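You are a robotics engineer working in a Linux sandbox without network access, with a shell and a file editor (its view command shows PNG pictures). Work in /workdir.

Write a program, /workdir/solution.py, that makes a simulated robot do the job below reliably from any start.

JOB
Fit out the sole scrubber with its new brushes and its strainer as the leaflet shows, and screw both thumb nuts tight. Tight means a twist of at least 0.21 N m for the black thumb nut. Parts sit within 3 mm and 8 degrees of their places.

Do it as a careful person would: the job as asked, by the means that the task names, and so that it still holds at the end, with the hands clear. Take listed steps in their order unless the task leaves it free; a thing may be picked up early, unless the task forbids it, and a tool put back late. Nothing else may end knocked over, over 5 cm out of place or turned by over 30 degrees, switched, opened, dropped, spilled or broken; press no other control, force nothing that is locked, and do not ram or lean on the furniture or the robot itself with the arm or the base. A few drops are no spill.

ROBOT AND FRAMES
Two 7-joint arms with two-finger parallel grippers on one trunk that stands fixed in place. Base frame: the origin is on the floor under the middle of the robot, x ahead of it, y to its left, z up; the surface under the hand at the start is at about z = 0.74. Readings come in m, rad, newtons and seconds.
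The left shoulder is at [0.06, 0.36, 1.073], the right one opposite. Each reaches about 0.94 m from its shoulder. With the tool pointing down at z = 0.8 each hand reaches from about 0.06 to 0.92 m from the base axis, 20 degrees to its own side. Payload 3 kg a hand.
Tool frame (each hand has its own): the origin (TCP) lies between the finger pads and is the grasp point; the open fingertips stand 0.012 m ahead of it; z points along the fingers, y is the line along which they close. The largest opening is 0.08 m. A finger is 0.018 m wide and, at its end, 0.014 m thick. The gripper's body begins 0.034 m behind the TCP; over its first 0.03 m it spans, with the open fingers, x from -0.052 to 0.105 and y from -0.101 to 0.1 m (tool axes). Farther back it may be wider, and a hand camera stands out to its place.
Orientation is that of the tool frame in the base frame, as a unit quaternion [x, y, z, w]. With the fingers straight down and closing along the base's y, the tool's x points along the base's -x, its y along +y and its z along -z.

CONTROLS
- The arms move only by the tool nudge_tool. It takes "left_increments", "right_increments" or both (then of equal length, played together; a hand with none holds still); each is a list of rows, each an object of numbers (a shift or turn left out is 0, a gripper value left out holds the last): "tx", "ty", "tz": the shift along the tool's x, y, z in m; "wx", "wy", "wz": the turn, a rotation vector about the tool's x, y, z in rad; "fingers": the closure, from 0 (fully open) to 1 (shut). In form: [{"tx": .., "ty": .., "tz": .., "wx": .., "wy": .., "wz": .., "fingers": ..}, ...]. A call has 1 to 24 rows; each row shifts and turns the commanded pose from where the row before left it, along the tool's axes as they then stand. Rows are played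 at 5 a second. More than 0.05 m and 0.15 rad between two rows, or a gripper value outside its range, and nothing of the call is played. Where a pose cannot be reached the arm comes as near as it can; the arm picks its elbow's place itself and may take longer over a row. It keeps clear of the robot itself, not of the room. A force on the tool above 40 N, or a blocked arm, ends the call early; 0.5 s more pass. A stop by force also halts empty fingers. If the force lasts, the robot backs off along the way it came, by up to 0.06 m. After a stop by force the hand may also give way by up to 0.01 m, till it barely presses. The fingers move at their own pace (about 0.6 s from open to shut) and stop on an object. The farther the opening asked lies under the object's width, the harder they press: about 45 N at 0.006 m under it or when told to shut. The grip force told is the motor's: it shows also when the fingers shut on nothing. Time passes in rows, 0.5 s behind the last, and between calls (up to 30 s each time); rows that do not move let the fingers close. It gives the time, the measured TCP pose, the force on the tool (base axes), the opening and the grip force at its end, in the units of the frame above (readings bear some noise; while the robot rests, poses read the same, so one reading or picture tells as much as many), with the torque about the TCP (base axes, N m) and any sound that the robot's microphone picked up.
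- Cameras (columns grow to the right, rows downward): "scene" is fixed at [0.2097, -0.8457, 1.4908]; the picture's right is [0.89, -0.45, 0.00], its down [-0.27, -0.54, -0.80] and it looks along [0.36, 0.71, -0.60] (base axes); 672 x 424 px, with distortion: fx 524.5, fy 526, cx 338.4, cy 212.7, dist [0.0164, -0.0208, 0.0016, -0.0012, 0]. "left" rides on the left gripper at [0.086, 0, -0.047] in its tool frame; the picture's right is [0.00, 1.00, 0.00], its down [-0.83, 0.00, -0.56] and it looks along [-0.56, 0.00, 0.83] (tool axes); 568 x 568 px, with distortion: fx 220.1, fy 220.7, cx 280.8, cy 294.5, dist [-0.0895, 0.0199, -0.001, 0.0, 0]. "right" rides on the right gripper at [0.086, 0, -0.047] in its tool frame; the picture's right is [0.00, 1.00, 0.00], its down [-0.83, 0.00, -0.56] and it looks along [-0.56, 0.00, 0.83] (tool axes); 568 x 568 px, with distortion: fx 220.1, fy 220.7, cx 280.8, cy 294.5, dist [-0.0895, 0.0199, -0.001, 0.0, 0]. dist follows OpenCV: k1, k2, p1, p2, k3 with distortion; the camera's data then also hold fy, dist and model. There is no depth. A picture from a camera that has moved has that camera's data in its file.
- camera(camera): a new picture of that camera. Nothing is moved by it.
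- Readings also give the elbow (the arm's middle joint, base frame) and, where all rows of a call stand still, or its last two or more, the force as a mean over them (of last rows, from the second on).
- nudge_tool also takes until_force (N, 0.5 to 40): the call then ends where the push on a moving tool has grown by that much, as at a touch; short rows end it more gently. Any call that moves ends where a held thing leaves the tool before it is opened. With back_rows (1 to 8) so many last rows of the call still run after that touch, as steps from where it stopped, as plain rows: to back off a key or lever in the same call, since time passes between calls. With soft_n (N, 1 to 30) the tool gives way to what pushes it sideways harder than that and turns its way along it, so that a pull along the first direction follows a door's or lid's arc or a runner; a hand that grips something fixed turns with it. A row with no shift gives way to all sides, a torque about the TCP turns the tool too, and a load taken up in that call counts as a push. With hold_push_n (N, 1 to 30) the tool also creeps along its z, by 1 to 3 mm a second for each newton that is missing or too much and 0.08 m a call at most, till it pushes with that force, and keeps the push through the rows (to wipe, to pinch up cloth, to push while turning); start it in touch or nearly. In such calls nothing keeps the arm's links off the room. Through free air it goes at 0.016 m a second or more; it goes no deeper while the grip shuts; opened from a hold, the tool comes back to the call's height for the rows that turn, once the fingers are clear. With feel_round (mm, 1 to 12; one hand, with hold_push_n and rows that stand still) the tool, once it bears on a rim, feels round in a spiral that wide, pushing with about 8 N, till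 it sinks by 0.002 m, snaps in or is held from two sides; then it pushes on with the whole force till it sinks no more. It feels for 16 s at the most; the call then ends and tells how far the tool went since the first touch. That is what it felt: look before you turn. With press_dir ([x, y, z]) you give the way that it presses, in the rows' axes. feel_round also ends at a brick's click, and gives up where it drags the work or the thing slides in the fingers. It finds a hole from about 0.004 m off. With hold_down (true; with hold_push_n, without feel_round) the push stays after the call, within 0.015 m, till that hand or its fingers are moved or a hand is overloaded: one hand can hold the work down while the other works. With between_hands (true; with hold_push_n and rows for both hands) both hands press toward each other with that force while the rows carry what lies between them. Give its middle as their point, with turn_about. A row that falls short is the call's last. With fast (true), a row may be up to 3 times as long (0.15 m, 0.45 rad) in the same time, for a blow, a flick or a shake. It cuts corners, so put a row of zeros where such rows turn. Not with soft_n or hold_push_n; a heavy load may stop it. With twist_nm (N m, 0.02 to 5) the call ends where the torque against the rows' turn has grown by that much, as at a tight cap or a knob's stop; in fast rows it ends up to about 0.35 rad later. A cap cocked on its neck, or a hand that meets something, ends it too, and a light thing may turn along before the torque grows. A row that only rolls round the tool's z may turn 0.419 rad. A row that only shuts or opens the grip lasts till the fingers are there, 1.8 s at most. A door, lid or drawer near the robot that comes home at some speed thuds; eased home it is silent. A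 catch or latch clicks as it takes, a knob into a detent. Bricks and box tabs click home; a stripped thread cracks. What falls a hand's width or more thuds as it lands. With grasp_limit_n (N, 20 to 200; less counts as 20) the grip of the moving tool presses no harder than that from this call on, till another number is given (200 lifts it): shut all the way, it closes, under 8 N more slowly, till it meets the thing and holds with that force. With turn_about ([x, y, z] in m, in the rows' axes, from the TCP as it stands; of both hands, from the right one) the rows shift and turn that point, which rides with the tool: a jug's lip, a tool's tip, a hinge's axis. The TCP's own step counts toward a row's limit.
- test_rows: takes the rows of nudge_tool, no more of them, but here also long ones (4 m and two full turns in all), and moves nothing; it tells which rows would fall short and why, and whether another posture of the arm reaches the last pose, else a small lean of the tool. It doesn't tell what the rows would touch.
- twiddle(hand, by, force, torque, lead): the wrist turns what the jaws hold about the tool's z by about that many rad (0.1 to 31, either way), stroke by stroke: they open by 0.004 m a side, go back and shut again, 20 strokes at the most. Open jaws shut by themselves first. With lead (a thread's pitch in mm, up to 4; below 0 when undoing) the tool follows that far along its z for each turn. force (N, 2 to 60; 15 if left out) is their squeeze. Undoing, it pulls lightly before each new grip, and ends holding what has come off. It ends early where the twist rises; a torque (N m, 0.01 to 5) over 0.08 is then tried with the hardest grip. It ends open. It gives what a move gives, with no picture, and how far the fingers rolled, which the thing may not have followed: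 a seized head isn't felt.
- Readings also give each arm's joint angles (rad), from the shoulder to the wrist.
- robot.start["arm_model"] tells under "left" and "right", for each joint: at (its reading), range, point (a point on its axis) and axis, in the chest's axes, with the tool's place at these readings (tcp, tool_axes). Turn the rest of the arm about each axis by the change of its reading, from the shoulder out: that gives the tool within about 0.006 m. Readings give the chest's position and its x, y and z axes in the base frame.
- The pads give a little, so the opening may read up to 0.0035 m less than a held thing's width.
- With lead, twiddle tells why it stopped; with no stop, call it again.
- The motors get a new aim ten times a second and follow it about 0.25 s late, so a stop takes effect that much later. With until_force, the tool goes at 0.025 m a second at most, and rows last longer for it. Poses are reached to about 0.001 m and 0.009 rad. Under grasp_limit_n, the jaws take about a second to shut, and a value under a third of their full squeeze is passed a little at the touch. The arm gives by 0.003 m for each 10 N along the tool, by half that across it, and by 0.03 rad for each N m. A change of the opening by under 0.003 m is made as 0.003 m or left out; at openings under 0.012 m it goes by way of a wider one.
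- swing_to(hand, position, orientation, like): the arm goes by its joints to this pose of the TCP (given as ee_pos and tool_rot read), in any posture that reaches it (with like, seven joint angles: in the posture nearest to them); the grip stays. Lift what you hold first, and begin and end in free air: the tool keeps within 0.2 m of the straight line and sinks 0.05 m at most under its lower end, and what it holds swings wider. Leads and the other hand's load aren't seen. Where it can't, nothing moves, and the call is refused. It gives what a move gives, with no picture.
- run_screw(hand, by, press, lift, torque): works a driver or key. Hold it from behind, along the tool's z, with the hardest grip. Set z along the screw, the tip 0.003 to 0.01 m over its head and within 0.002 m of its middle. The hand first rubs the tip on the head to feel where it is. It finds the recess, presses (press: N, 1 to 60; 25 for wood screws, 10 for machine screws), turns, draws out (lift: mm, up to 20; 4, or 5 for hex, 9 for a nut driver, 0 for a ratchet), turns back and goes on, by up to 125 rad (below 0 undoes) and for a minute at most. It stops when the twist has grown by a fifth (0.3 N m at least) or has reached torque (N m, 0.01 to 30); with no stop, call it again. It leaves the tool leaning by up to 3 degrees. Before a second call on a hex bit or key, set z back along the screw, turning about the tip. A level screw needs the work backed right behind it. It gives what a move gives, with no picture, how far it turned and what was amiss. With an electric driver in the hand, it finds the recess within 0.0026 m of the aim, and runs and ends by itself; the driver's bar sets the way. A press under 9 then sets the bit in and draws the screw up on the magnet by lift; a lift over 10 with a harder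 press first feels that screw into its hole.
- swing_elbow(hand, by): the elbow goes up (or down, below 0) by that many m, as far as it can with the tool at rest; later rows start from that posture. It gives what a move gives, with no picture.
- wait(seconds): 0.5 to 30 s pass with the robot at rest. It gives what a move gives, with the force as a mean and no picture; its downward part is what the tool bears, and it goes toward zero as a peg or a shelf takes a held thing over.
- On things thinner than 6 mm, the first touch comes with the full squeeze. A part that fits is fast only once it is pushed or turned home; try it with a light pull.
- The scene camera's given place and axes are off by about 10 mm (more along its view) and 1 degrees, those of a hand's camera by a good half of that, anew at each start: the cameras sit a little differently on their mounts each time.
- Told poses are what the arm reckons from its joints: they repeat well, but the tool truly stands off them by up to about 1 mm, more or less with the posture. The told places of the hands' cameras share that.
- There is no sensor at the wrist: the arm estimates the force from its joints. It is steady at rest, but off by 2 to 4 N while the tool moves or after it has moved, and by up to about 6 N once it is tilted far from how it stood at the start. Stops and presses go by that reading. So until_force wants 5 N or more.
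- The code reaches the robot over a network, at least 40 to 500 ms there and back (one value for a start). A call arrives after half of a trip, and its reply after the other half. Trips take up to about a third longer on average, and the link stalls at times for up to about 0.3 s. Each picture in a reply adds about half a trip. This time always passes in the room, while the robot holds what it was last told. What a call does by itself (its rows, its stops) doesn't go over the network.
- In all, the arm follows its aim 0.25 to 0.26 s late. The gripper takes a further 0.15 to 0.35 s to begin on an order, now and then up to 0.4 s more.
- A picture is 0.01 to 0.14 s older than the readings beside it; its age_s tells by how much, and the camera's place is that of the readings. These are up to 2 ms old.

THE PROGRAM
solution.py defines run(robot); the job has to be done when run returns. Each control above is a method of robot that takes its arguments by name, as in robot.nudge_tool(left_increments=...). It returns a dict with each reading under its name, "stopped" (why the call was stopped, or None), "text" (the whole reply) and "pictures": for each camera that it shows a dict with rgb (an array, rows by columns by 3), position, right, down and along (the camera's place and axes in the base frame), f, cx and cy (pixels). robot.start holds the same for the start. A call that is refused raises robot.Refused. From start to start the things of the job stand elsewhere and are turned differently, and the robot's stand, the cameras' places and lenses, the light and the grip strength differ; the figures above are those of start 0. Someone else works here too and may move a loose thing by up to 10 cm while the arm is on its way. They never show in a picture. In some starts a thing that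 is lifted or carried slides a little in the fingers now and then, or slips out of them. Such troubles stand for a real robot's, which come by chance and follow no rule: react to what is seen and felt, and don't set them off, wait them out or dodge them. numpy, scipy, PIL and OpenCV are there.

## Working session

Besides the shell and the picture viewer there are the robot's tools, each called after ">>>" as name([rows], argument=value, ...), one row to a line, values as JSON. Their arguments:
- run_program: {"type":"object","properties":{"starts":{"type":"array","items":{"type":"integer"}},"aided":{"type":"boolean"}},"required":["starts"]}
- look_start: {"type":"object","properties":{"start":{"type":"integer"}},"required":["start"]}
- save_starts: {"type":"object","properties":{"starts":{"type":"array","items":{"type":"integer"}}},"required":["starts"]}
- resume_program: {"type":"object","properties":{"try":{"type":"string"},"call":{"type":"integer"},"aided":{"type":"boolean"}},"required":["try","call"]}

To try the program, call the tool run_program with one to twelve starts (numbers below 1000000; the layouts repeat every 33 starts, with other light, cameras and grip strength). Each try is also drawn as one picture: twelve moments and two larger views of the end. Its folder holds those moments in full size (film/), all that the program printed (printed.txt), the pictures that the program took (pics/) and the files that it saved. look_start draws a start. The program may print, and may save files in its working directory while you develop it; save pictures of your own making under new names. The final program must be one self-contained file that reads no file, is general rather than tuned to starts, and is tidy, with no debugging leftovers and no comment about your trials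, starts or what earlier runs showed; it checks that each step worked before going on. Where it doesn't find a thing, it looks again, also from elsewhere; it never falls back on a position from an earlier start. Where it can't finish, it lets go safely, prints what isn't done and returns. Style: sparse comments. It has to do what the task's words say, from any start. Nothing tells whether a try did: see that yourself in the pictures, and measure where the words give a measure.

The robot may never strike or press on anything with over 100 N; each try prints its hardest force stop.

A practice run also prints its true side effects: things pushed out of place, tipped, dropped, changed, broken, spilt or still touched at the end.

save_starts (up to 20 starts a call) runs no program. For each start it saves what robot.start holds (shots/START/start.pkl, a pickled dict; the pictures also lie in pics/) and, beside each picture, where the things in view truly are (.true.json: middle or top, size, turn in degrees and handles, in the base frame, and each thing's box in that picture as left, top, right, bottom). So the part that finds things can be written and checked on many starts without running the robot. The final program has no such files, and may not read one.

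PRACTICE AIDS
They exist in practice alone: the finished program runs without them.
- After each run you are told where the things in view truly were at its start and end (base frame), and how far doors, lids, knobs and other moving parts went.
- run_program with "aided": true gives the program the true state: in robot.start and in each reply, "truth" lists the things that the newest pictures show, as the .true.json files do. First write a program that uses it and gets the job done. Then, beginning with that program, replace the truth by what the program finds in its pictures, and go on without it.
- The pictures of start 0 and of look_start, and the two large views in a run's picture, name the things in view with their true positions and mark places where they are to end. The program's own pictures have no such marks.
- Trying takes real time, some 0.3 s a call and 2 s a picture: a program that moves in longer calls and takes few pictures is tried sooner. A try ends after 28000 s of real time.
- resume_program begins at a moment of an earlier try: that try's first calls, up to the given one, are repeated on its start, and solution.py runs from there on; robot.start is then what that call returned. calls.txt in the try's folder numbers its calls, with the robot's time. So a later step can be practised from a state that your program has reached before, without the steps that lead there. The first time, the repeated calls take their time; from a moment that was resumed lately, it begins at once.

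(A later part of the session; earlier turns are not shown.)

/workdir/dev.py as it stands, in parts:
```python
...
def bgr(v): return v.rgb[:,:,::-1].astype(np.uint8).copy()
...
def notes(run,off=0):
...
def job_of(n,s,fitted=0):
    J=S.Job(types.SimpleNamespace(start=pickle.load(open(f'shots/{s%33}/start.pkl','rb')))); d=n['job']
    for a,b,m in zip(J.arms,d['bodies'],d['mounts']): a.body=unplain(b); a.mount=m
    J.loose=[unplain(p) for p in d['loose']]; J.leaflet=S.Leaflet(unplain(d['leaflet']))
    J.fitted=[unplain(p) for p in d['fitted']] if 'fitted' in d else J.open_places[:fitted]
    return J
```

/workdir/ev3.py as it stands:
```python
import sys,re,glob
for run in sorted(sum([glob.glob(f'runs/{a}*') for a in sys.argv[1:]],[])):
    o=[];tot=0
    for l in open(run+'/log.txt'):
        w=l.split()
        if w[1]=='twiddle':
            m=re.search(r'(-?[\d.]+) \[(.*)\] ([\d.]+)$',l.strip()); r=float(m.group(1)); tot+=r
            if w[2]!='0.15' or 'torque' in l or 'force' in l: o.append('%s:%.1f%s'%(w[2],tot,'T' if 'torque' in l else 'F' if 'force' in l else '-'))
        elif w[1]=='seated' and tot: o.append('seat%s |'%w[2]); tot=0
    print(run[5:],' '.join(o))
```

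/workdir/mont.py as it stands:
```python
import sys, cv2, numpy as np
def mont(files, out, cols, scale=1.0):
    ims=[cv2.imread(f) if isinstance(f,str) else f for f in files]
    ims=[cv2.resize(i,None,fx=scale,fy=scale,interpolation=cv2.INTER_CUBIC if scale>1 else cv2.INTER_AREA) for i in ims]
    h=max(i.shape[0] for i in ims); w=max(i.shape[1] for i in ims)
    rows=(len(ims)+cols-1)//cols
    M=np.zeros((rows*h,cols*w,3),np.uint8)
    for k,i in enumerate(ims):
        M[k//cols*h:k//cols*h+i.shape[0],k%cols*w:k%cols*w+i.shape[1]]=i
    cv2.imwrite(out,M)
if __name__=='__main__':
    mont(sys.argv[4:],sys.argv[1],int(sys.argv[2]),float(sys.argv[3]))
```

>>> run_program(starts=[178,179,180,181,182,183,184,185,186,187,188,189])

```text
start 178: the program ran to its end; ended at 1523 s after 655 calls; force stops 0; side effects: none; picture: runs/042_start178/film.png
truly, at the start (base frame, m): splash disc middle [0.389, 0.096, 0.747], turned -148.0 degrees; black brush ring middle [0.583, 0.184, 0.75], turned -55.0 degrees; orange spacer middle [0.533, 0.339, 0.747], turned -177.0 degrees; blue brush ring middle [0.711, 0.27, 0.75], turned -89.0 degrees; orange spacer middle [0.668, 0.439, 0.747], turned -136.0 degrees; white brush ring middle [0.44, 0.322, 0.75], turned -57.0 degrees; clamp flange middle [0.674, 0.145, 0.746], turned 178.0 degrees; red strip brush middle [0.776, -0.006, 0.757], turned 20.0 degrees; splash disc middle [0.759, -0.414, 0.747], turned 113.0 degrees; black brush ring middle [0.588, -0.302, 0.75], turned 110.0 degrees; orange spacer middle [0.679, -0.311, 0.747], turned -79.0 degrees; blue brush ring middle [0.449, -0.032, 0.75], turned 117.0 degrees; orange spacer middle [0.84, -0.104, 0.747], turned -138.0 degrees; white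 brush ring middle [0.627, -0.528, 0.75], turned 60.0 degrees; clamp flange middle [0.447, -0.203, 0.746], turned 148.0 degrees; red strip brush middle [0.746, -0.193, 0.757], turned 170.0 degrees
truly, at the end (base frame, m): splash disc middle [0.635, 0.032, 0.797], turned -152.0 degrees; black brush ring middle [0.635, 0.032, 0.814], turned -75.0 degrees; blue brush ring middle [0.635, 0.032, 0.848], turned -99.0 degrees; white brush ring middle [0.635, 0.032, 0.882], turned -67.0 degrees; clamp flange middle [0.635, 0.032, 0.898], turned -120.0 degrees; red strip brush middle [0.636, -0.025, 0.796], turned 90.0 degrees; splash disc middle [0.635, -0.132, 0.797], turned 119.0 degrees; black brush ring middle [0.635, -0.132, 0.814], turned 162.0 degrees; orange spacer middle [0.635, -0.132, 0.831], turned -68.0 degrees; blue brush ring middle [0.635, -0.132, 0.848], turned 116.0 degrees; orange spacer middle [0.635, -0.132, 0.865], turned -137.0 degrees; white brush ring middle [0.635, -0.132, 0.882], turned 71.0 degrees; clamp flange middle [0.635, -0.132, 0.898], turned 148.0 degrees; red strip brush middle [0.634, -0.075, 0.796], turned 90.0 degrees; drain strainer middle [0.557, -0.049, 0.794], turned -100.0 degrees; black thumb nut middle [0.635, 0.032, 0.914], turned 95.0 degrees

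start 179: the program ran to its end; ended at 1486 s after 626 calls; force stops 0; side effects: none; picture: runs/042_start179/film.png
truly, at the start (base frame, m): splash disc middle [0.407, 0.464, 0.747], turned 107.0 degrees; black brush ring middle [0.664, 0.607, 0.75], turned 17.0 degrees; orange spacer middle [0.629, 0.393, 0.747], turned -34.0 degrees; blue brush ring middle [0.812, 0.545, 0.75], turned -9.0 degrees; orange spacer middle [0.676, 0.519, 0.747], turned 23.0 degrees; white brush ring middle [0.769, 0.252, 0.75], turned -41.0 degrees; clamp flange middle [0.505, 0.35, 0.746], turned -154.0 degrees; red strip brush middle [0.724, 0.375, 0.757], turned 175.0 degrees; splash disc middle [0.731, 0.159, 0.747], turned 4.0 degrees; black brush ring middle [0.846, -0.135, 0.75], turned 144.0 degrees; orange spacer middle [0.796, -0.247, 0.747], turned 93.0 degrees; blue brush ring middle [0.535, -0.171, 0.75], turned -147.0 degrees; orange spacer middle [0.733, -0.28, 0.747], turned 57.0 degrees; white brush ring middle [0.401, -0.014, 0.75], turned 159.0 degrees; clamp flange middle [0.653, -0.131, 0.746], turned 57.0 degrees; red strip brush middle [0.772, -0.013, 0.757], turned 23.0 degrees
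truly, at the end (base frame, m): splash disc middle [0.635, 0.232, 0.797], turned 107.0 degrees; black brush ring middle [0.635, 0.232, 0.814], turned 17.0 degrees; blue brush ring middle [0.635, 0.232, 0.848], turned -9.0 degrees; white brush ring middle [0.634, 0.232, 0.882], turned -21.0 degrees; clamp flange middle [0.635, 0.232, 0.898], turned -144.0 degrees; red strip brush middle [0.635, 0.175, 0.796], turned 91.0 degrees; splash disc middle [0.635, 0.068, 0.797], turned -6.0 degrees; black brush ring middle [0.635, 0.068, 0.814], turned 149.0 degrees; blue brush ring middle [0.636, 0.068, 0.848], turned -147.0 degrees; white brush ring middle [0.635, 0.068, 0.882], turned 159.0 degrees; clamp flange middle [0.634, 0.068, 0.898], turned 57.0 degrees; red strip brush middle [0.636, 0.126, 0.796], turned 90.0 degrees; drain strainer middle [0.557, 0.15, 0.794], turned 9.0 degrees; black thumb nut middle [0.635, 0.232, 0.914], turned -155.0 degrees; black thumb nut middle [0.635, 0.068, 0.914], turned 103.0 degrees; wheeled truck middle [0.63, -0.875, 0.782], turned 90.0 degrees

start 180: the program ran to its end; ended at 1264 s after 568 calls; force stops 0; side effects: none; picture: runs/042_start180/film.png
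truly, at the start (base frame, m): splash disc middle [0.624, 0.251, 0.747], turned 8.0 degrees; black brush ring middle [0.481, 0.2, 0.75], turned 29.0 degrees; orange spacer middle [0.746, 0.132, 0.747], turned 74.0 degrees; blue brush ring middle [0.883, 0.404, 0.75], turned 53.0 degrees; orange spacer middle [0.509, 0.113, 0.747], turned -77.0 degrees; white brush ring middle [0.512, 0.312, 0.75], turned 7.0 degrees; clamp flange middle [0.711, 0.348, 0.746], turned 134.0 degrees; red strip brush middle [0.889, 0.494, 0.757], turned 82.0 degrees; splash disc middle [0.497, -0.107, 0.747], turned 63.0 degrees; black brush ring middle [0.859, -0.216, 0.75], turned 21.0 degrees; orange spacer middle [0.759, 0.054, 0.747], turned 160.0 degrees; blue brush ring middle [0.491, -0.273, 0.75], turned 55.0 degrees; orange spacer middle [0.616, -0.154, 0.747], turned -63.0 degrees; white brush ring middle [0.744, -0.198, 0.75], turned 104.0 degrees; clamp flange middle [0.663, -0.282, 0.746], turned 3.0 degrees; red strip brush middle [0.779, -0.067, 0.757], turned -63.0 degrees
truly, at the end (base frame, m): splash disc middle [0.635, 0.132, 0.797], turned 61.0 degrees; black brush ring middle [0.635, 0.132, 0.814], turned 9.0 degrees; blue brush ring middle [0.634, 0.132, 0.848], turned 43.0 degrees; white brush ring middle [0.635, 0.132, 0.882], turned -3.0 degrees; clamp flange middle [0.635, 0.132, 0.898], turned 124.0 degrees; red strip brush middle [0.634, 0.075, 0.796], turned 90.0 degrees; splash disc middle [0.635, -0.032, 0.797], turned 73.0 degrees; black brush ring middle [0.635, -0.032, 0.814], turned 12.0 degrees; orange spacer middle [0.635, -0.032, 0.865], turned -47.0 degrees; blue brush ring middle [0.635, -0.032, 0.848], turned 65.0 degrees; white brush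 ring middle [0.635, -0.032, 0.882], turned 114.0 degrees; clamp flange middle [0.635, -0.032, 0.898], turned 11.0 degrees; red strip brush middle [0.634, 0.025, 0.796], turned -90.0 degrees; drain strainer middle [0.557, 0.049, 0.794], turned -86.0 degrees; black thumb nut middle [0.635, 0.132, 0.914], turned -28.0 degrees; black thumb nut middle [0.635, -0.032, 0.914], turned 168.0 degrees

start 181: the program ran to its end; ended at 1429 s after 634 calls; force stops 0; side effects: none; picture: runs/042_start181/film.png
truly, at the start (base frame, m): splash disc middle [0.608, 0.411, 0.747], turned 17.0 degrees; black brush ring middle [0.491, 0.354, 0.75], turned -80.0 degrees; orange spacer middle [0.741, 0.132, 0.747], turned 160.0 degrees; blue brush ring middle [0.728, 0.229, 0.75], turned -100.0 degrees; orange spacer middle [0.914, 0.305, 0.747], turned -2.0 degrees; white brush ring middle [0.41, -0.026, 0.75], turned -67.0 degrees; clamp flange middle [0.372, 0.198, 0.746], turned -48.0 degrees; red strip brush middle [0.599, 0.234, 0.757], turned -106.0 degrees; splash disc middle [0.787, -0.316, 0.747], turned -164.0 degrees; black brush ring middle [0.59, -0.199, 0.75], turned 78.0 degrees; orange spacer middle [0.664, -0.433, 0.747], turned 176.0 degrees; blue brush ring middle [0.405, -0.405, 0.75], turned -122.0 degrees; orange spacer middle [0.373, -0.137, 0.747], turned 119.0 degrees; white brush ring middle [0.584, -0.423, 0.75], turned 107.0 degrees; clamp flange middle [0.509, -0.294, 0.746], turned -52.0 degrees; red strip brush middle [0.782, -0.14, 0.757], turned -34.0 degrees
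truly, at the end (base frame, m): splash disc middle [0.635, 0.082, 0.797], turned 9.0 degrees; black brush ring middle [0.635, 0.082, 0.814], turned -91.0 degrees; blue brush ring middle [0.635, 0.082, 0.848], turned -109.0 degrees; orange spacer middle [0.635, -0.082, 0.865], turned 9.0 degrees; white brush ring middle [0.635, 0.082, 0.882], turned -67.0 degrees; clamp flange middle [0.635, -0.082, 0.898], turned -61.0 degrees; red strip brush middle [0.636, 0.025, 0.796], turned -90.0 degrees; splash disc middle [0.635, -0.082, 0.797], turned -155.0 degrees; black brush ring middle [0.635, -0.082, 0.814], turned 28.0 degrees; blue brush ring middle [0.635, -0.082, 0.848], turned -112.0 degrees; orange spacer middle [0.635, -0.082, 0.831], turned 117.0 degrees; white brush ring middle [0.636, -0.082, 0.882], turned 117.0 degrees; clamp flange middle [0.635, 0.082, 0.898], turned -42.0 degrees; red strip brush middle [0.634, -0.025, 0.796], turned -90.0 degrees; drain strainer middle [0.557, 0.0, 0.794], turned 167.0 degrees; black thumb nut middle [0.635, 0.082, 0.914], turned -62.0 degrees

start 182: the program ran to its end; ended at 1276 s after 585 calls; force stops 0; side effects: none; picture: runs/042_start182/film.png
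truly, at the start (base frame, m): splash disc middle [0.473, 0.023, 0.747], turned -156.0 degrees; black brush ring middle [0.859, 0.389, 0.75], turned -29.0 degrees; orange spacer middle [0.737, 0.366, 0.747], turned -20.0 degrees; blue brush ring middle [0.77, 0.256, 0.75], turned -53.0 degrees; orange spacer middle [0.51, 0.317, 0.747], turned -159.0 degrees; white brush ring middle [0.615, 0.39, 0.75], turned 98.0 degrees; clamp flange middle [0.377, 0.377, 0.746], turned 169.0 degrees; red strip brush middle [0.758, 0.086, 0.757], turned -41.0 degrees; splash disc middle [0.476, -0.071, 0.747], turned -12.0 degrees; black brush ring middle [0.779, -0.187, 0.75], turned 61.0 degrees; orange spacer middle [0.711, -0.205, 0.747], turned 30.0 degrees; blue brush ring middle [0.596, -0.149, 0.75], turned -57.0 degrees; orange spacer middle [0.39, -0.282, 0.747], turned -59.0 degrees; white brush ring middle [0.651, -0.355, 0.75], turned -17.0 degrees; clamp flange middle [0.447, -0.211, 0.746], turned -31.0 degrees; red strip brush middle [0.759, -0.042, 0.757], turned -77.0 degrees
truly, at the end (base frame, m): splash disc middle [0.635, 0.018, 0.797], turned -149.0 degrees; black brush ring middle [0.635, 0.182, 0.814], turned -19.0 degrees; blue brush ring middle [0.635, 0.183, 0.848], turned -53.0 degrees; orange spacer middle [0.635, 0.018, 0.865], turned -158.0 degrees; white brush ring middle [0.635, 0.182, 0.882], turned 98.0 degrees; clamp flange middle [0.635, 0.183, 0.898], turned 169.0 degrees; red strip brush middle [0.636, 0.125, 0.796], turned -89.0 degrees; splash disc middle [0.635, 0.182, 0.797], turned -15.0 degrees; black brush ring middle [0.635, 0.018, 0.814], turned 71.0 degrees; blue brush ring middle [0.635, 0.019, 0.848], turned -57.0 degrees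; white brush ring middle [0.635, 0.018, 0.882], turned -7.0 degrees; clamp flange middle [0.635, 0.019, 0.898], turned -31.0 degrees; red strip brush middle [0.634, 0.075, 0.796], turned -90.0 degrees; drain strainer middle [0.556, 0.1, 0.794], turned -147.0 degrees; black thumb nut middle [0.635, 0.182, 0.914], turned -3.0 degrees; black thumb nut middle [0.635, 0.018, 0.914], turned 43.0 degrees

start 183: the program ran to its end; ended at 1383 s after 579 calls; force stops 0; side effects: none; picture: runs/042_start183/film.png
truly, at the start (base frame, m): splash disc middle [0.496, -0.088, 0.747], turned 64.0 degrees; black brush ring middle [0.512, 0.499, 0.75], turned -16.0 degrees; orange spacer middle [0.832, 0.3, 0.747], turned 73.0 degrees; blue brush ring middle [0.583, 0.343, 0.75], turned -135.0 degrees; orange spacer middle [0.742, 0.096, 0.747], turned -104.0 degrees; white brush ring middle [0.769, 0.011, 0.75], turned -53.0 degrees; clamp flange middle [0.823, 0.522, 0.746], turned 157.0 degrees; red strip brush middle [0.416, 0.184, 0.757], turned 153.0 degrees; splash disc middle [0.356, -0.169, 0.747], turned 55.0 degrees; black brush ring middle [0.783, -0.433, 0.75], turned 77.0 degrees; orange spacer middle [0.472, -0.173, 0.747], turned 90.0 degrees; blue brush ring middle [0.59, -0.212, 0.75], turned 107.0 degrees; orange spacer middle [0.724, -0.11, 0.747], turned 97.0 degrees; white brush ring middle [0.689, -0.236, 0.75], turned -159.0 degrees; clamp flange middle [0.54, -0.466, 0.746], turned 87.0 degrees; red strip brush middle [0.814, -0.275, 0.757], turned 74.0 degrees
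truly, at the end (base frame, m): splash disc middle [0.635, -0.032, 0.797], turned 64.0 degrees; black brush ring middle [0.635, 0.133, 0.814], turned -26.0 degrees; blue brush ring middle [0.635, 0.133, 0.848], turned -147.0 degrees; white brush ring middle [0.635, -0.032, 0.882], turned 168.0 degrees; clamp flange middle [0.635, 0.132, 0.898], turned 138.0 degrees; red strip brush middle [0.636, 0.026, 0.796], turned 90.0 degrees; splash disc middle [0.635, 0.132, 0.797], turned 63.0 degrees; black brush ring middle [0.635, -0.032, 0.814], turned 87.0 degrees; blue brush ring middle [0.635, -0.032, 0.848], turned 117.0 degrees; white brush ring middle [0.635, 0.133, 0.882], turned -150.0 degrees; clamp flange middle [0.635, -0.032, 0.898], turned 97.0 degrees; red strip brush middle [0.634, 0.075, 0.796], turned 89.0 degrees; drain strainer middle [0.557, 0.051, 0.794], turned -41.0 degrees; black thumb nut middle [0.635, 0.132, 0.914], turned 6.0 degrees; black thumb nut middle [0.635, -0.032, 0.914], turned -4.0 degrees

start 184: the program ran to its end; ended at 1569 s after 673 calls; force stops 0; side effects: none; picture: runs/042_start184/film.png
truly, at the start (base frame, m): splash disc middle [0.476, 0.246, 0.747], turned 23.0 degrees; black brush ring middle [0.776, 0.252, 0.75], turned -45.0 degrees; orange spacer middle [0.378, 0.335, 0.747], turned -167.0 degrees; blue brush ring middle [0.473, 0.135, 0.75], turned 142.0 degrees; orange spacer middle [0.525, 0.442, 0.747], turned -111.0 degrees; white brush ring middle [0.866, 0.425, 0.75], turned -155.0 degrees; clamp flange middle [0.378, 0.092, 0.746], turned 93.0 degrees; red strip brush middle [0.648, 0.319, 0.757], turned 28.0 degrees; splash disc middle [0.708, -0.383, 0.747], turned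 -88.0 degrees; black brush ring middle [0.722, -0.226, 0.75], turned 114.0 degrees; orange spacer middle [0.753, -0.001, 0.747], turned 20.0 degrees; blue brush ring middle [0.504, -0.127, 0.75], turned 35.0 degrees; orange spacer middle [0.706, -0.157, 0.747], turned -176.0 degrees; white brush ring middle [0.831, -0.219, 0.75], turned -130.0 degrees; clamp flange middle [0.534, -0.367, 0.746], turned -38.0 degrees; red strip brush middle [0.785, 0.086, 0.757], turned -143.0 degrees
truly, at the end (base frame, m): splash disc middle [0.635, 0.132, 0.797], turned 26.0 degrees; black brush ring middle [0.635, 0.132, 0.814], turned -55.0 degrees; blue brush ring middle [0.635, 0.132, 0.848], turned 143.0 degrees; white brush ring middle [0.635, 0.132, 0.882], turned -166.0 degrees; clamp flange middle [0.635, 0.132, 0.898], turned 98.0 degrees; red strip brush middle [0.636, 0.075, 0.796], turned 90.0 degrees; splash disc middle [0.635, -0.032, 0.797], turned -82.0 degrees; black brush ring middle [0.635, -0.032, 0.814], turned 144.0 degrees; blue brush ring middle [0.635, -0.032, 0.848], turned 36.0 degrees; white brush ring middle [0.635, -0.033, 0.882], turned -129.0 degrees; clamp flange middle [0.635, -0.032, 0.898], turned 3.0 degrees; red strip brush middle [0.636, 0.025, 0.796], turned -89.0 degrees; drain strainer middle [0.557, 0.051, 0.794], turned 34.0 degrees; black thumb nut middle [0.635, 0.132, 0.914], turned 105.0 degrees; black thumb nut middle [0.635, -0.032, 0.914], turned -151.0 degrees

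start 185: the program ran to its end; ended at 1687 s after 757 calls; force stops 0; side effects: none; picture: runs/042_start185/film.png
truly, at the start (base frame, m): splash disc middle [0.538, 0.137, 0.747], turned -52.0 degrees; black brush ring middle [0.864, 0.358, 0.75], turned 13.0 degrees; orange spacer middle [0.521, -0.046, 0.747], turned -117.0 degrees; blue brush ring middle [0.847, 0.032, 0.75], turned 5.0 degrees; orange spacer middle [0.693, 0.202, 0.747], turned -110.0 degrees; white brush ring middle [0.464, 0.326, 0.75], turned 130.0 degrees; clamp flange middle [0.852, 0.15, 0.746], turned -79.0 degrees; red strip brush middle [0.755, 0.296, 0.757], turned 171.0 degrees; splash disc middle [0.832, -0.311, 0.747], turned -107.0 degrees; black brush ring middle [0.498, -0.186, 0.75], turned 26.0 degrees; orange spacer middle [0.482, -0.095, 0.747], turned -12.0 degrees; blue brush ring middle [0.842, -0.22, 0.75], turned -83.0 degrees; orange spacer middle [0.724, -0.433, 0.747], turned 124.0 degrees; white brush ring middle [0.757, -0.524, 0.75], turned 138.0 degrees; clamp flange middle [0.661, -0.26, 0.746], turned 124.0 degrees; red strip brush middle [0.817, -0.108, 0.757], turned 26.0 degrees
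truly, at the end (base frame, m): splash disc middle [0.685, 0.033, 0.797], turned -51.0 degrees; black brush ring middle [0.685, 0.032, 0.814], turned -1.0 degrees; orange spacer middle [0.685, -0.131, 0.865], turned -106.0 degrees; blue brush ring middle [0.685, 0.032, 0.848], turned 58.0 degrees; white brush ring middle [0.685, 0.033, 0.882], turned 121.0 degrees; clamp flange middle [0.685, 0.033, 0.898], turned -59.0 degrees; red strip brush middle [0.685, -0.025, 0.796], turned 90.0 degrees; splash disc middle [0.685, -0.132, 0.797], turned -99.0 degrees; black brush ring middle [0.685, -0.132, 0.814], turned 26.0 degrees; blue brush ring middle [0.686, -0.132, 0.848], turned -5.0 degrees; orange spacer middle [0.685, -0.132, 0.831], turned 134.0 degrees; white brush ring middle [0.686, -0.132, 0.882], turned 148.0 degrees; clamp flange middle [0.685, -0.132, 0.898], turned 72.0 degrees; red strip brush middle [0.686, -0.074, 0.796], turned -90.0 degrees; drain strainer middle [0.607, -0.049, 0.794], turned -78.0 degrees; black thumb nut middle [0.685, 0.032, 0.914], turned 115.0 degrees

start 186: the program ran to its end; ended at 1247 s after 583 calls; force stops 0; side effects: none; picture: runs/042_start186/film.png
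truly, at the start (base frame, m): splash disc middle [0.807, 0.02, 0.747], turned -59.0 degrees; black brush ring middle [0.69, 0.26, 0.75], turned -45.0 degrees; orange spacer middle [0.719, 0.465, 0.747], turned -90.0 degrees; blue brush ring middle [0.589, 0.472, 0.75], turned 51.0 degrees; orange spacer middle [0.857, 0.313, 0.747], turned 69.0 degrees; white brush ring middle [0.714, 0.163, 0.75], turned 64.0 degrees; clamp flange middle [0.576, 0.157, 0.746], turned -16.0 degrees; red strip brush middle [0.809, 0.132, 0.757], turned -6.0 degrees; splash disc middle [0.459, -0.004, 0.747], turned 23.0 degrees; black brush ring middle [0.635, -0.56, 0.75], turned -101.0 degrees; orange spacer middle [0.904, -0.287, 0.747], turned 14.0 degrees; blue brush ring middle [0.849, -0.46, 0.75], turned 125.0 degrees; orange spacer middle [0.725, -0.184, 0.747], turned -9.0 degrees; white brush ring middle [0.356, -0.396, 0.75], turned -32.0 degrees; clamp flange middle [0.726, -0.251, 0.746], turned 62.0 degrees; red strip brush middle [0.453, -0.181, 0.757], turned 148.0 degrees
truly, at the end (base frame, m): splash disc middle [0.635, 0.032, 0.797], turned -19.0 degrees; black brush ring middle [0.635, 0.032, 0.814], turned -55.0 degrees; orange spacer middle [0.635, -0.132, 0.831], turned -100.0 degrees; blue brush ring middle [0.635, 0.032, 0.848], turned 45.0 degrees; white brush ring middle [0.635, 0.032, 0.882], turned 34.0 degrees; clamp flange middle [0.634, 0.032, 0.898], turned 24.0 degrees; red strip brush middle [0.635, -0.025, 0.796], turned -91.0 degrees; splash disc middle [0.635, -0.132, 0.797], turned 23.0 degrees; black brush ring middle [0.635, -0.132, 0.814], turned -92.0 degrees; blue brush ring middle [0.635, -0.132, 0.848], turned 135.0 degrees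; orange spacer middle [0.635, -0.132, 0.865], turned -159.0 degrees; white brush ring middle [0.635, -0.132, 0.882], turned -22.0 degrees; clamp flange middle [0.635, -0.132, 0.898], turned 82.0 degrees; red strip brush middle [0.636, -0.075, 0.796], turned 90.0 degrees; drain strainer middle [0.558, -0.05, 0.794], turned 87.0 degrees; black thumb nut middle [0.635, 0.032, 0.914], turned -45.0 degrees

start 187: the program ran to its end; ended at 1576 s after 662 calls; force stops 0; side effects: none; picture: runs/042_start187/film.png
truly, at the start (base frame, m): splash disc middle [0.554, 0.3, 0.747], turned 48.0 degrees; black brush ring middle [0.497, 0.18, 0.75], turned 115.0 degrees; orange spacer middle [0.656, 0.178, 0.747], turned -6.0 degrees; blue brush ring middle [0.787, 0.227, 0.75], turned -28.0 degrees; orange spacer middle [0.502, 0.107, 0.747], turned -60.0 degrees; white brush ring middle [0.457, -0.014, 0.75], turned -72.0 degrees; clamp flange middle [0.73, 0.131, 0.746], turned 37.0 degrees; red strip brush middle [0.555, 0.439, 0.757], turned 93.0 degrees; splash disc middle [0.789, -0.271, 0.747], turned -82.0 degrees; black brush ring middle [0.654, -0.482, 0.75], turned -143.0 degrees; orange spacer middle [0.756, -0.05, 0.747], turned 23.0 degrees; blue brush ring middle [0.358, -0.23, 0.75], turned -121.0 degrees; orange spacer middle [0.695, -0.273, 0.747], turned 27.0 degrees; white brush ring middle [0.871, -0.42, 0.75], turned 34.0 degrees; clamp flange middle [0.558, -0.517, 0.746], turned -149.0 degrees; red strip brush middle [0.803, -0.519, 0.757], turned 106.0 degrees
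truly, at the end (base frame, m): splash disc middle [0.635, 0.032, 0.797], turned 42.0 degrees; black brush ring middle [0.635, 0.032, 0.814], turned 125.0 degrees; orange spacer middle [0.635, 0.032, 0.865], turned 27.0 degrees; blue brush ring middle [0.635, -0.132, 0.848], turned -37.0 degrees; orange spacer middle [0.635, 0.032, 0.831], turned -71.0 degrees; white brush ring middle [0.635, 0.032, 0.882], turned -72.0 degrees; clamp flange middle [0.635, 0.032, 0.898], turned 18.0 degrees; red strip brush middle [0.636, -0.025, 0.796], turned 90.0 degrees; splash disc middle [0.636, -0.132, 0.797], turned -77.0 degrees; black brush ring middle [0.635, -0.132, 0.814], turned -133.0 degrees; orange spacer middle [0.635, -0.132, 0.865], turned 53.0 degrees; blue brush ring middle [0.635, 0.032, 0.848], turned -112.0 degrees; orange spacer middle [0.635, -0.132, 0.831], turned 65.0 degrees; white brush ring middle [0.635, -0.132, 0.882], turned 44.0 degrees; clamp flange middle [0.635, -0.132, 0.898], turned -146.0 degrees; red strip brush middle [0.634, -0.075, 0.796], turned 90.0 degrees

start 188: the program ran to its end; ended at 1670 s after 821 calls; force stops 1, the hardest at 40 N; side effects: none; picture: runs/042_start188/film.png
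truly, at the start (base frame, m): splash disc middle [0.886, 0.427, 0.747], turned 167.0 degrees; black brush ring middle [0.625, 0.607, 0.75], turned 2.0 degrees; orange spacer middle [0.811, 0.474, 0.747], turned 9.0 degrees; blue brush ring middle [0.57, 0.382, 0.75], turned 167.0 degrees; orange spacer middle [0.689, 0.437, 0.747], turned -142.0 degrees; white brush ring middle [0.446, 0.573, 0.75], turned -160.0 degrees; clamp flange middle [0.75, 0.382, 0.746], turned 91.0 degrees; red strip brush middle [0.783, 0.284, 0.757], turned 45.0 degrees; splash disc middle [0.377, -0.002, 0.747], turned -103.0 degrees; black brush ring middle [0.73, -0.125, 0.75], turned -42.0 degrees; orange spacer middle [0.791, -0.23, 0.747], turned -76.0 degrees; blue brush ring middle [0.626, -0.104, 0.75], turned 112.0 degrees; orange spacer middle [0.454, -0.068, 0.747], turned 126.0 degrees; white brush ring middle [0.452, -0.266, 0.75], turned -153.0 degrees; clamp flange middle [0.633, -0.368, 0.746], turned -140.0 degrees; red strip brush middle [0.755, -0.002, 0.757], turned -142.0 degrees
truly, at the end (base frame, m): splash disc middle [0.635, 0.232, 0.797], turned 171.0 degrees; black brush ring middle [0.635, 0.232, 0.814], turned -8.0 degrees; blue brush ring middle [0.636, 0.068, 0.848], turned 117.0 degrees; white brush ring middle [0.635, 0.233, 0.882], turned -168.0 degrees; clamp flange middle [0.634, 0.232, 0.898], turned 72.0 degrees; red strip brush middle [0.636, 0.176, 0.796], turned 90.0 degrees; splash disc middle [0.635, 0.068, 0.797], turned -103.0 degrees; black brush ring middle [0.635, 0.068, 0.814], turned -31.0 degrees; blue brush ring middle [0.635, 0.232, 0.848], turned 139.0 degrees; white brush ring middle [0.635, 0.068, 0.882], turned -143.0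 degrees; clamp flange middle [0.635, 0.067, 0.898], turned -133.0 degrees; red strip brush middle [0.636, 0.124, 0.796], turned -90.0 degrees; drain strainer middle [0.557, 0.151, 0.794], turned 55.0 degrees; black thumb nut middle [0.635, 0.232, 0.914], turned 130.0 degrees; black thumb nut middle [0.635, 0.068, 0.914], turned -87.0 degrees; wheeled truck middle [0.63, -0.875, 0.782], turned 90.0 degrees

start 189: the program ran to its end; ended at 903 s after 502 calls; force stops 0; side effects: none; picture: runs/042_start189/film.png
truly, at the start (base frame, m): splash disc middle [0.578, 0.538, 0.747], turned 144.0 degrees; black brush ring middle [0.467, 0.32, 0.75], turned 128.0 degrees; orange spacer middle [0.709, 0.369, 0.747], turned -131.0 degrees; blue brush ring middle [0.739, 0.291, 0.75], turned 174.0 degrees; orange spacer middle [0.797, 0.515, 0.747], turned 28.0 degrees; white brush ring middle [0.756, 0.607, 0.75], turned 76.0 degrees; clamp flange middle [0.531, 0.446, 0.746], turned -139.0 degrees; red strip brush middle [0.704, 0.442, 0.757], turned 77.0 degrees; splash disc middle [0.763, 0.203, 0.747], turned 99.0 degrees; black brush ring middle [0.656, -0.036, 0.75], turned 15.0 degrees; orange spacer middle [0.536, -0.279, 0.747], turned -178.0 degrees; blue brush ring middle [0.567, -0.051, 0.75], turned -94.0 degrees; orange spacer middle [0.748, 0.072, 0.747], turned 125.0 degrees; white brush ring middle [0.487, -0.179, 0.75], turned -168.0 degrees; clamp flange middle [0.756, -0.093, 0.746], turned 55.0 degrees; red strip brush middle [0.815, 0.073, 0.757], turned -170.0 degrees
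truly, at the end (base frame, m): splash disc middle [0.578, 0.538, 0.747], turned 144.0 degrees; black brush ring middle [0.467, 0.32, 0.75], turned 128.0 degrees; blue brush ring middle [0.739, 0.291, 0.75], turned 174.0 degrees; orange spacer middle [0.797, 0.515, 0.747], turned 28.0 degrees; white brush ring middle [0.756, 0.607, 0.75], turned 76.0 degrees; clamp flange middle [0.531, 0.446, 0.746], turned -139.0 degrees; red strip brush middle [0.636, 0.175, 0.796], turned 91.0 degrees; splash disc middle [0.763, 0.203, 0.747], turned 99.0 degrees; black brush ring middle [0.656, -0.036, 0.75], turned 15.0 degrees; orange spacer middle [0.536, -0.279, 0.747], turned -178.0 degrees; blue brush ring middle [0.567, -0.051, 0.75], turned -94.0 degrees; orange spacer middle [0.748, 0.072, 0.747], turned 125.0 degrees; white brush ring middle [0.487, -0.179, 0.75], turned -168.0 degrees; clamp flange middle [0.756, -0.093, 0.746], turned 55.0 degrees; red strip brush middle [0.843, 0.007, 0.757], turned -168.0 degrees; drain strainer middle [0.557, 0.149, 0.794], turned -66.0 degrees
Stopped: a red strip brush could not be fitted: the hands cannot get at it. Not fitted: red strip brush, splash disc, splash disc, black ring, black ring, spacer, spacer, blue ring, blue ring, spacer, spacer, white ring, white ring, clamp flange, clamp flange, thumb nut, thumb nut
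```

```bash
cd /workdir && python ev.py 042 | cut -c1-260; python ev3.py 042 | cut -c1-200; grep -n "" runs/042_start189/log.txt | sed -n '8,200p' | grep -v "0:0.00" | cut -c1-260
```

```text
== runs/042_start178 
202 black ring r0 (0.59,-0.30) y0 t0>0 r0 gap-56.0 MISHAP the fingers did not close on it; i i S14/14 
263 black ring r0 (0.58,0.18) y30 t0>0 r0 SURPRISE 0.40 [-2.4, -2.0]; 
589 thumb nut l1 (0.74,0.10) y-10 t10>10 r0 STAGE 
605 thumb nut l2 (0.77,0.12) y0 t0>0 r0 peck peck peck
== runs/042_start179 
200 black ring l0 (0.66,0.61) y10 t0>0 r0 gap-56.0 MISHAP the fingers did not close on it; i i S14/14 
389 blue ring l0 (0.81,0.54) y0 t-5>-5 r0 peck
== runs/042_start180 
403 white ring l0 (0.51,0.31) y0 t0>0 r0 peck
== runs/042_start181 
153 splash disc r0 (0.79,-0.32) y0 t0>0 r0 gap-24.6 MISHAP the fingers did not close on it; i i S16/16 
588 thumb nut l1 (0.86,0.29) y-10 t-12>-12 r0 STAGE
== runs/042_start182 
129 red strip brush r17 (0.73,-0.05) y13 t-20>-20 r0 peck peck peck 
413 white ring l0 (0.61,0.39) y0 t0>0 r0 seated0.23/0.07 
537 thumb nut r1 (0.86,-0.20) y10 t-15>-15 r0 STAGE
== runs/042_start183 
330 blue ring r0 (0.59,-0.21) y0 t0>0 r0 peck 
509 thumb nut l0 (0.64,0.57) y0 t0>0 r0 peck peck
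== runs/042_start184 
77 strainer l13 (0.81,-0.01) y-180 t35>35 r0 SURPRISE 0.36 [2.7, 3.4]; look0.27 
114 red strip brush l1 (0.67,0.29) y-61 t10>10 r0 peck 
143 red strip brush l0 (0.79,0.09) y-53 t-5>-5 r0 STAGE 
431 white ring r0 (0.83,-0.22) y10 t-5>-5 r0 peck 
488 clamp flange r0 (0.53,-0.37) y0 t0>0 r0 MISHAP it slipped from the fingers; i i i i i S4/4
== runs/042_start185 
177 splash disc r0 (0.83,-0.31) y0 t-5>-5 r0 thud MISHAP it slipped from the fingers; i S15/15 
234 splash disc r92 (0.66,-0.27) y50 t-35>70 r8 STAGE gap-56.0 MISHAP the fingers did not close on it; i S15/15 
411 blue ring r1 (0.84,-0.22) y40 t-5>-5 r0 SURPRISE 0.00 [-16.0, 18.0]; look0.00 MISHAP it is no longer where it was; i i S10/10 
500 blue ring l9 (0.85,0.03) y-50 t-30>-30 r-8 STAGE STOP stopped in row 1 (left hand): the arm was blocked (forearm on som; 
518 blue ring l0 (0.74,0.21) y0 t0>0 r0 SURPRISE 0.44 [4.2, -0.2];
== runs/042_start186 
126 red strip brush l6 (0.81,0.15) y84 t-5>-5 r-16 STAGE 
143 red strip brush l13 (0.45,0.15) y0 t10>10 r0 SURPRISE 0.65 [-2.8, -2.7]; 
368 spacer r4 (0.90,-0.29) y20 t-25>-25 r0 look0.25 
543 thumb nut r0 (0.42,-0.32) y0 t0>0 r0 peck peck
== runs/042_start187 
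271 spacer l0 (0.50,0.11) y0 t-5>-5 r0 peck 
300 blue ring l0 (0.79,0.23) y0 t0>0 r0 peck peck peck peck 
437 white ring r1 (0.87,-0.42) y0 t-15>-15 r0 peck seated0.18/0.10 
468 clamp flange r0 (0.56,-0.52) y0 t0>0 r0 gap-38.2 MISHAP the fingers did not close on it; i i i i i i S4/4 
575 thumb nut r16 (0.76,-0.14) y150 t0>0 r0 peck 
613 thumb nut l4 (0.64,0.11) y-90 t-15>-15 r0 STAGE
== runs/042_start188 
STOP stopped in row 7 (left hand): the force on the tool passed its li; 
305 blue ring r0 (0.63,-0.10) y10 t0>0 r0 MISHAP it slipped from the fingers; i i S10/10 
420 spacer r0 (0.79,-0.23) y0 t0>0 r0 thud MISHAP it slipped from the fingers; i i S8/8 
585 clamp flange l0 (0.75,0.38) y0 t0>0 r0 MISHAP it slipped from the fingers; i i S4/4 
672 clamp flange l0 (0.75,0.37) y0 t0>0 r0 MISHAP it slipped from the fingers; i i i S3/3 
782 thumb nut l2 (0.69,0.35) y30 t0>0 r0 peck peck
== runs/042_start189 Stopped: a red strip brush could not be fitted: the hands cannot get at it. Not fitted: red strip brush, splash disc, splash disc, black ring, black ring, spacer, spacer, blue ring, blue ring, spacer, spacer, white ring, white ring, clamp 
127 red strip brush l8 (0.81,0.10) y-80 t-15>-15 r8 STAGE gap-29.2 MISHAP the fingers did not close on it; i S17/17 
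182 red strip brush l26 (0.83,0.04) y-79 t-30>-30 r16 STAGE STOP stopped in row 15 (left hand): the arm was blocked (forearm on so; DESCENT [3.4, 0.7, 45.6, -1.4, -6.3, 11.7] [0.3, -0.1, -0.6]; MISHAP something is in the hand's way; i S17/17 
236 red strip brush l30 (0.83,0.04) y-79 t-30>-30 r16 STAGE STOP stopped in row 19 (left hand): the arm was blocked (forearm on so; DESCENT [4.2, 2.0, 32.2, -5.3, -8.7, 12.4] [1.0, -0.2, -0.6]; MISHAP something is in the hand's way; i S17/17 
290 red strip brush l40 (0.83,0.04) y-79 t-30>-30 r16 STAGE STOP stopped in row 23 (left hand): the arm was blocked (forearm on so; DESCENT [4.6, 1.7, 13.5, 1.0, -2.4, 2.1] [0.8, -0.5, 0.6]; MISHAP something is in the hand's way; i S17/17 
344 red strip brush l50 (0.83,0.04) y-81 t-30>-30 r16 STAGE MISHAP the hand did not get there; i S17/17 MISHAP the hands cannot get at it; i S17/17 MISHAP the hands cannot get at it; i S17/17 MISHAP the hands cannot get at it;
042_start178 0.15:39.7T 0.3:40.2- 0.3:40.7- 0.3:41.2- 0.3:41.5T 0.3:41.5T seat0.48 | 0.15:39.7T 0.3:40.0T 0.3:40.5- 0.3:40.5T seat0.48 |
042_start179 0.15:39.9T 0.3:39.9T 0.3:39.9T seat0.48 | 0.15:39.5T 0.3:39.8T 0.3:39.8T seat0.44 |
042_start180 0.15:38.8T 0.3:38.8T 0.3:38.8T seat0.54 | 0.15:39.5T 0.3:39.5T 0.3:39.5T seat0.47 |
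042_start181 0.15:39.3T 0.3:39.8- 0.3:39.8T 0.3:40.3- 0.3:40.4T seat0.54 | 0.15:39.5T 0.3:39.8T 0.3:39.8T seat0.47 |
042_start182 0.15:39.3T 0.3:39.4T 0.3:39.4T seat0.42 | 0.15:39.5T 0.3:39.6T 0.3:39.8T seat0.47 |
042_start183 0.15:39.5T 0.3:39.5T 0.3:39.6T seat0.49 | 0.15:39.3T 0.3:39.5T 0.3:39.5T seat0.51 |
042_start184 0.15:39.5T 0.3:39.8T 0.3:39.8T seat0.53 | 0.15:39.7T 0.3:40.2- 0.3:40.2T 0.3:40.7- 0.3:40.7T seat0.48 |
042_start185 0.15:39.0T 0.3:39.0T 0.3:39.0T seat0.48 | 0.15:39.5T 0.3:39.5T 0.3:39.5T seat0.45 |
042_start186 0.15:39.5T 0.3:39.8T 0.3:39.8T seat0.45 | 0.15:39.7T 0.3:40.0T 0.3:40.0T seat0.57 |
042_start187 0.15:39.0T 0.3:39.0T 0.3:39.0T seat0.48 | 0.15:39.5T 0.3:40.0- 0.3:40.3T 0.3:40.3T seat0.46 |
042_start188 0.15:39.6T 0.3:39.6T 0.3:39.6T seat0.48 | 0.15:39.5T 0.3:39.8T 0.3:39.8T seat0.42 |
042_start189 
8:94  in [0.0, 0.0] [0.337, 0.296, 0.023] 5 [0.2, 0.5, 2.5]
9:101  seated 0.37 0.00
10:101 red strip brush left 0.5 [0.737, 0.435, 0.772, -0.212, 0.175, 0.0] [0.67, 0.176, 0.81, 0.005, 0.175, 0.0] Place
11:105  look 0.66 [1.6, -0.2] q [-0.3, 0.8, 0.3, 1.5, -0.3, 1.1, -0.2] w 11
12:110  gap -1.4 [0.909, 0.291, 0.52] 23.9
13:114  body [0.2, -0.3] -0.0003 q [-0.1, 0.5, 0.4, 1.6, -0.2, 1.2, 0.4] w 13
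14:119  in [0.0, 0.0] [-0.052, -0.336, -0.34] 5 [1.2, -0.2, 5.1]
15:122  drawn True [0.6, 0.0, -0.1] [0.2, -0.3, 6.1] [30.6, -0.0, 38.7]
16:127  seated 0.63 0.00
17:127 red strip brush left 8.2 [0.811, 0.097, 0.773, -1.388, -0.262, 0.14] [0.662, -0.225, 0.772, -0.698, -0.262, 0.0] STAGE
18:130  look 0.57 [-1.7, -0.2] q [-0.1, 1.0, 0.6, 1.3, -0.5, 0.8, -0.9] w 32
19:135  gap -29.2 [0.822, 0.082, 0.68] 14.2
20:137  MISHAP the fingers did not close on it
21:182  inspect red strip brush [833.4, 8.4, 740.1] 0:0.35 true []
22:182 survey 17 of 17
23:182 red strip brush left 25.7 [0.826, 0.044, 0.774, -1.376, -0.524, 0.28] [0.712, -0.217, 0.772, -0.698, -0.524, 0.0] STAGE
24:186  look 0.44 [-0.2, -0.0] q [-0.1, 1.1, 0.6, 1.3, -0.4, 0.4, -0.9] w 58
25:188   STOP stopped in row 15 (left hand): the arm was blocked (forearm on something outside); the commanded pose is now the measured one
26:188  DESCENT [3.4, 0.7, 45.6, -1.4, -6.3, 11.7] [0.3, -0.1, -0.6]
27:191  MISHAP something is in the hand's way
28:236  inspect red strip brush [833.8, 8.4, 740.1] 0:0.37 true []
29:236 survey 17 of 17
30:236 red strip brush left 30.5 [0.827, 0.044, 0.774, -1.38, -0.524, 0.28] [0.712, -0.217, 0.772, -0.698, -0.524, 0.0] STAGE
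31:240  look 0.45 [-0.5, -0.2] q [0.1, 1.0, 0.4, 1.3, -0.0, 0.4, -1.1] w 39
32:242   STOP stopped in row 19 (left hand): the arm was blocked (forearm on something outside); the commanded pose is now the measured one
33:242  DESCENT [4.2, 2.0, 32.2, -5.3, -8.7, 12.4] [1.0, -0.2, -0.6]
34:245  MISHAP something is in the hand's way
35:290  inspect red strip brush [833.5, 8.3, 740.1] 0:0.37 true []
36:290 survey 17 of 17
37:290 red strip brush left 40.0 [0.827, 0.044, 0.774, -1.38, -0.524, 0.28] [0.712, -0.217, 0.772, -0.698, -0.524, 0.0] STAGE
38:294  look 0.46 [-0.2, -0.0] q [0.3, 1.0, 0.2, 1.3, 0.4, 0.4, -1.3] w 17
39:296   STOP stopped in row 23 (left hand): the arm was blocked (forearm on something outside); the commanded pose is now the measured one
40:296  DESCENT [4.6, 1.7, 13.5, 1.0, -2.4, 2.1] [0.8, -0.5, 0.6]
41:299  MISHAP something is in the hand's way
42:344  inspect red strip brush [834.8, 8.4, 740.1] 0:0.37 true []
43:344 survey 17 of 17
44:344 red strip brush left 49.6 [0.829, 0.044, 0.774, -1.409, -0.524, 0.28] [0.712, -0.217, 0.772, -0.698, -0.524, 0.0] STAGE
45:348  look 0.49 [0.0, -0.0] q [0.3, 1.0, 0.1, 1.3, 0.5, 0.4, -1.4] w 13
46:353  gap 0.9 [2.76, 2.604, 3.63] 24.4
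47:355  laid [0.1, 0.6, 6.3, -3.5, 0.1, 2.1]
48:359  MISHAP the hand did not get there
49:397   unwind [0.571, -0.267, -1.08, 2.288, -0.284, 1.004, -0.337]
50:406  inspect red strip brush [841.9, 6.5, 740.1] 0:0.31 true []
51:406 survey 17 of 17
52:406  MISHAP the hands cannot get at it
53:426   unwind [-1.658, -0.258, 1.065, 2.286, 0.264, 0.998, -0.757]
54:454  inspect red strip brush [841.8, 6.6, 740.1] 0:0.33 true []
55:454 survey 17 of 17
56:454  MISHAP the hands cannot get at it
57:500  inspect red strip brush [841.9, 6.7, 740.1] 0:0.34 true []
58:500 survey 17 of 17
59:500  MISHAP the hands cannot get at it
```

```bash
cd /workdir && cat > t24.py <<'EOF'
from dev import *
NS=notes('042_start189')
ims=[bgr(n.v) for n in NS if n['label'] in('blocked',)][:2]+[bgr(n.v) for n in NS if n['label'] in('insp',)][:2]
mont(ims,'v/a.png',2)
n=[m for m in NS if m['label']=='survey'][1]; J=job_of(n,189); print(J.leaflet.frame.origin,J.leaflet.frame.yaw,J.arms[0].body.origin)
print([ (p.kind.name,p.spot[:2]) for p in J.loose if p.spot[0]>0.7 and abs(p.spot[1])<0.3])
EOF
python t24.py; ls runs/042_start189/film; grep -n "blue ring left" -A8 runs/042_start185/log.txt | sed -n 1,30p | cut -c1-250
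```

```text
[0.877 0.149 0.74 ] -0.01526783420093688 [0.614 0.15  0.79 ]
[('splash disc', array([0.762, 0.203])), ('blue ring', array([0.737, 0.292])), ('spacer', array([0.749, 0.072])), ('clamp flange', array([ 0.757, -0.093])), ('red strip brush', array([0.833, 0.008]))]
00_0s.png
01_42s.png
02_67s.png
03_108s.png
04_166s.png
05_208s.png
06_299s.png
07_371s.png
08_522s.png
09_719s.png
10_799s.png
11_903s.png
88:500 blue ring left 9.4 [0.846, 0.033, 0.764, -0.873, -0.524, -0.14] [0.74, 0.21, 0.764, 0.175, -0.524, 0.0] STAGE
89-504  look 0.32 [-0.9, 1.2] q [0.0, 1.2, 0.6, 1.0, -0.2, 0.7, -0.6] w 31
90-507   STOP stopped in row 1 (left hand): the arm was blocked (forearm on something outside); the commanded pose is now the measured one
91-510  gap 0.2 [1.2, 3.5, 1.645] 31.3
92-514  laid [-0.0, -0.2, 4.8, 5.0, -0.1, -4.6]
93:518 blue ring left 0.0 [0.74, 0.21, 0.756, 0.0, 0.0, 0.0] [0.684, 0.033, 0.889, -0.175, 0.0, 0.0] Place
94-521  SURPRISE 0.44 [4.2, -0.2]
95-528  look 0.43 [4.3, 0.2] q [0.1, 0.7, 0.1, 1.6, -0.1, 0.8, 0.3] w 5
96-533  gap -0.3 [0.3, -0.2, 0.835] 31.4
97-537  body [0.0, 0.1] 0.0005 q [0.3, 0.6, 0.2, 1.5, -0.1, 1.1, 0.4] w 6
98-541  in [0.0, 0.0] [0.1, -0.2, 35.6] 58 [-0.4, -0.5, -2.1]
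99-548  seated 0.34 0.13
100-548 spacer right 0.0 [0.482, -0.094, 0.755, 0.175, 0.0, 0.0] [0.685, 0.032, 0.889, 0.175, 0.0, 0.0] Place
101-552  look 0.37 [-0.6, -1.1] q [-0.2, 0.3, 0.7, 2.4, -0.4, 0.5, 0.7] w 25
```

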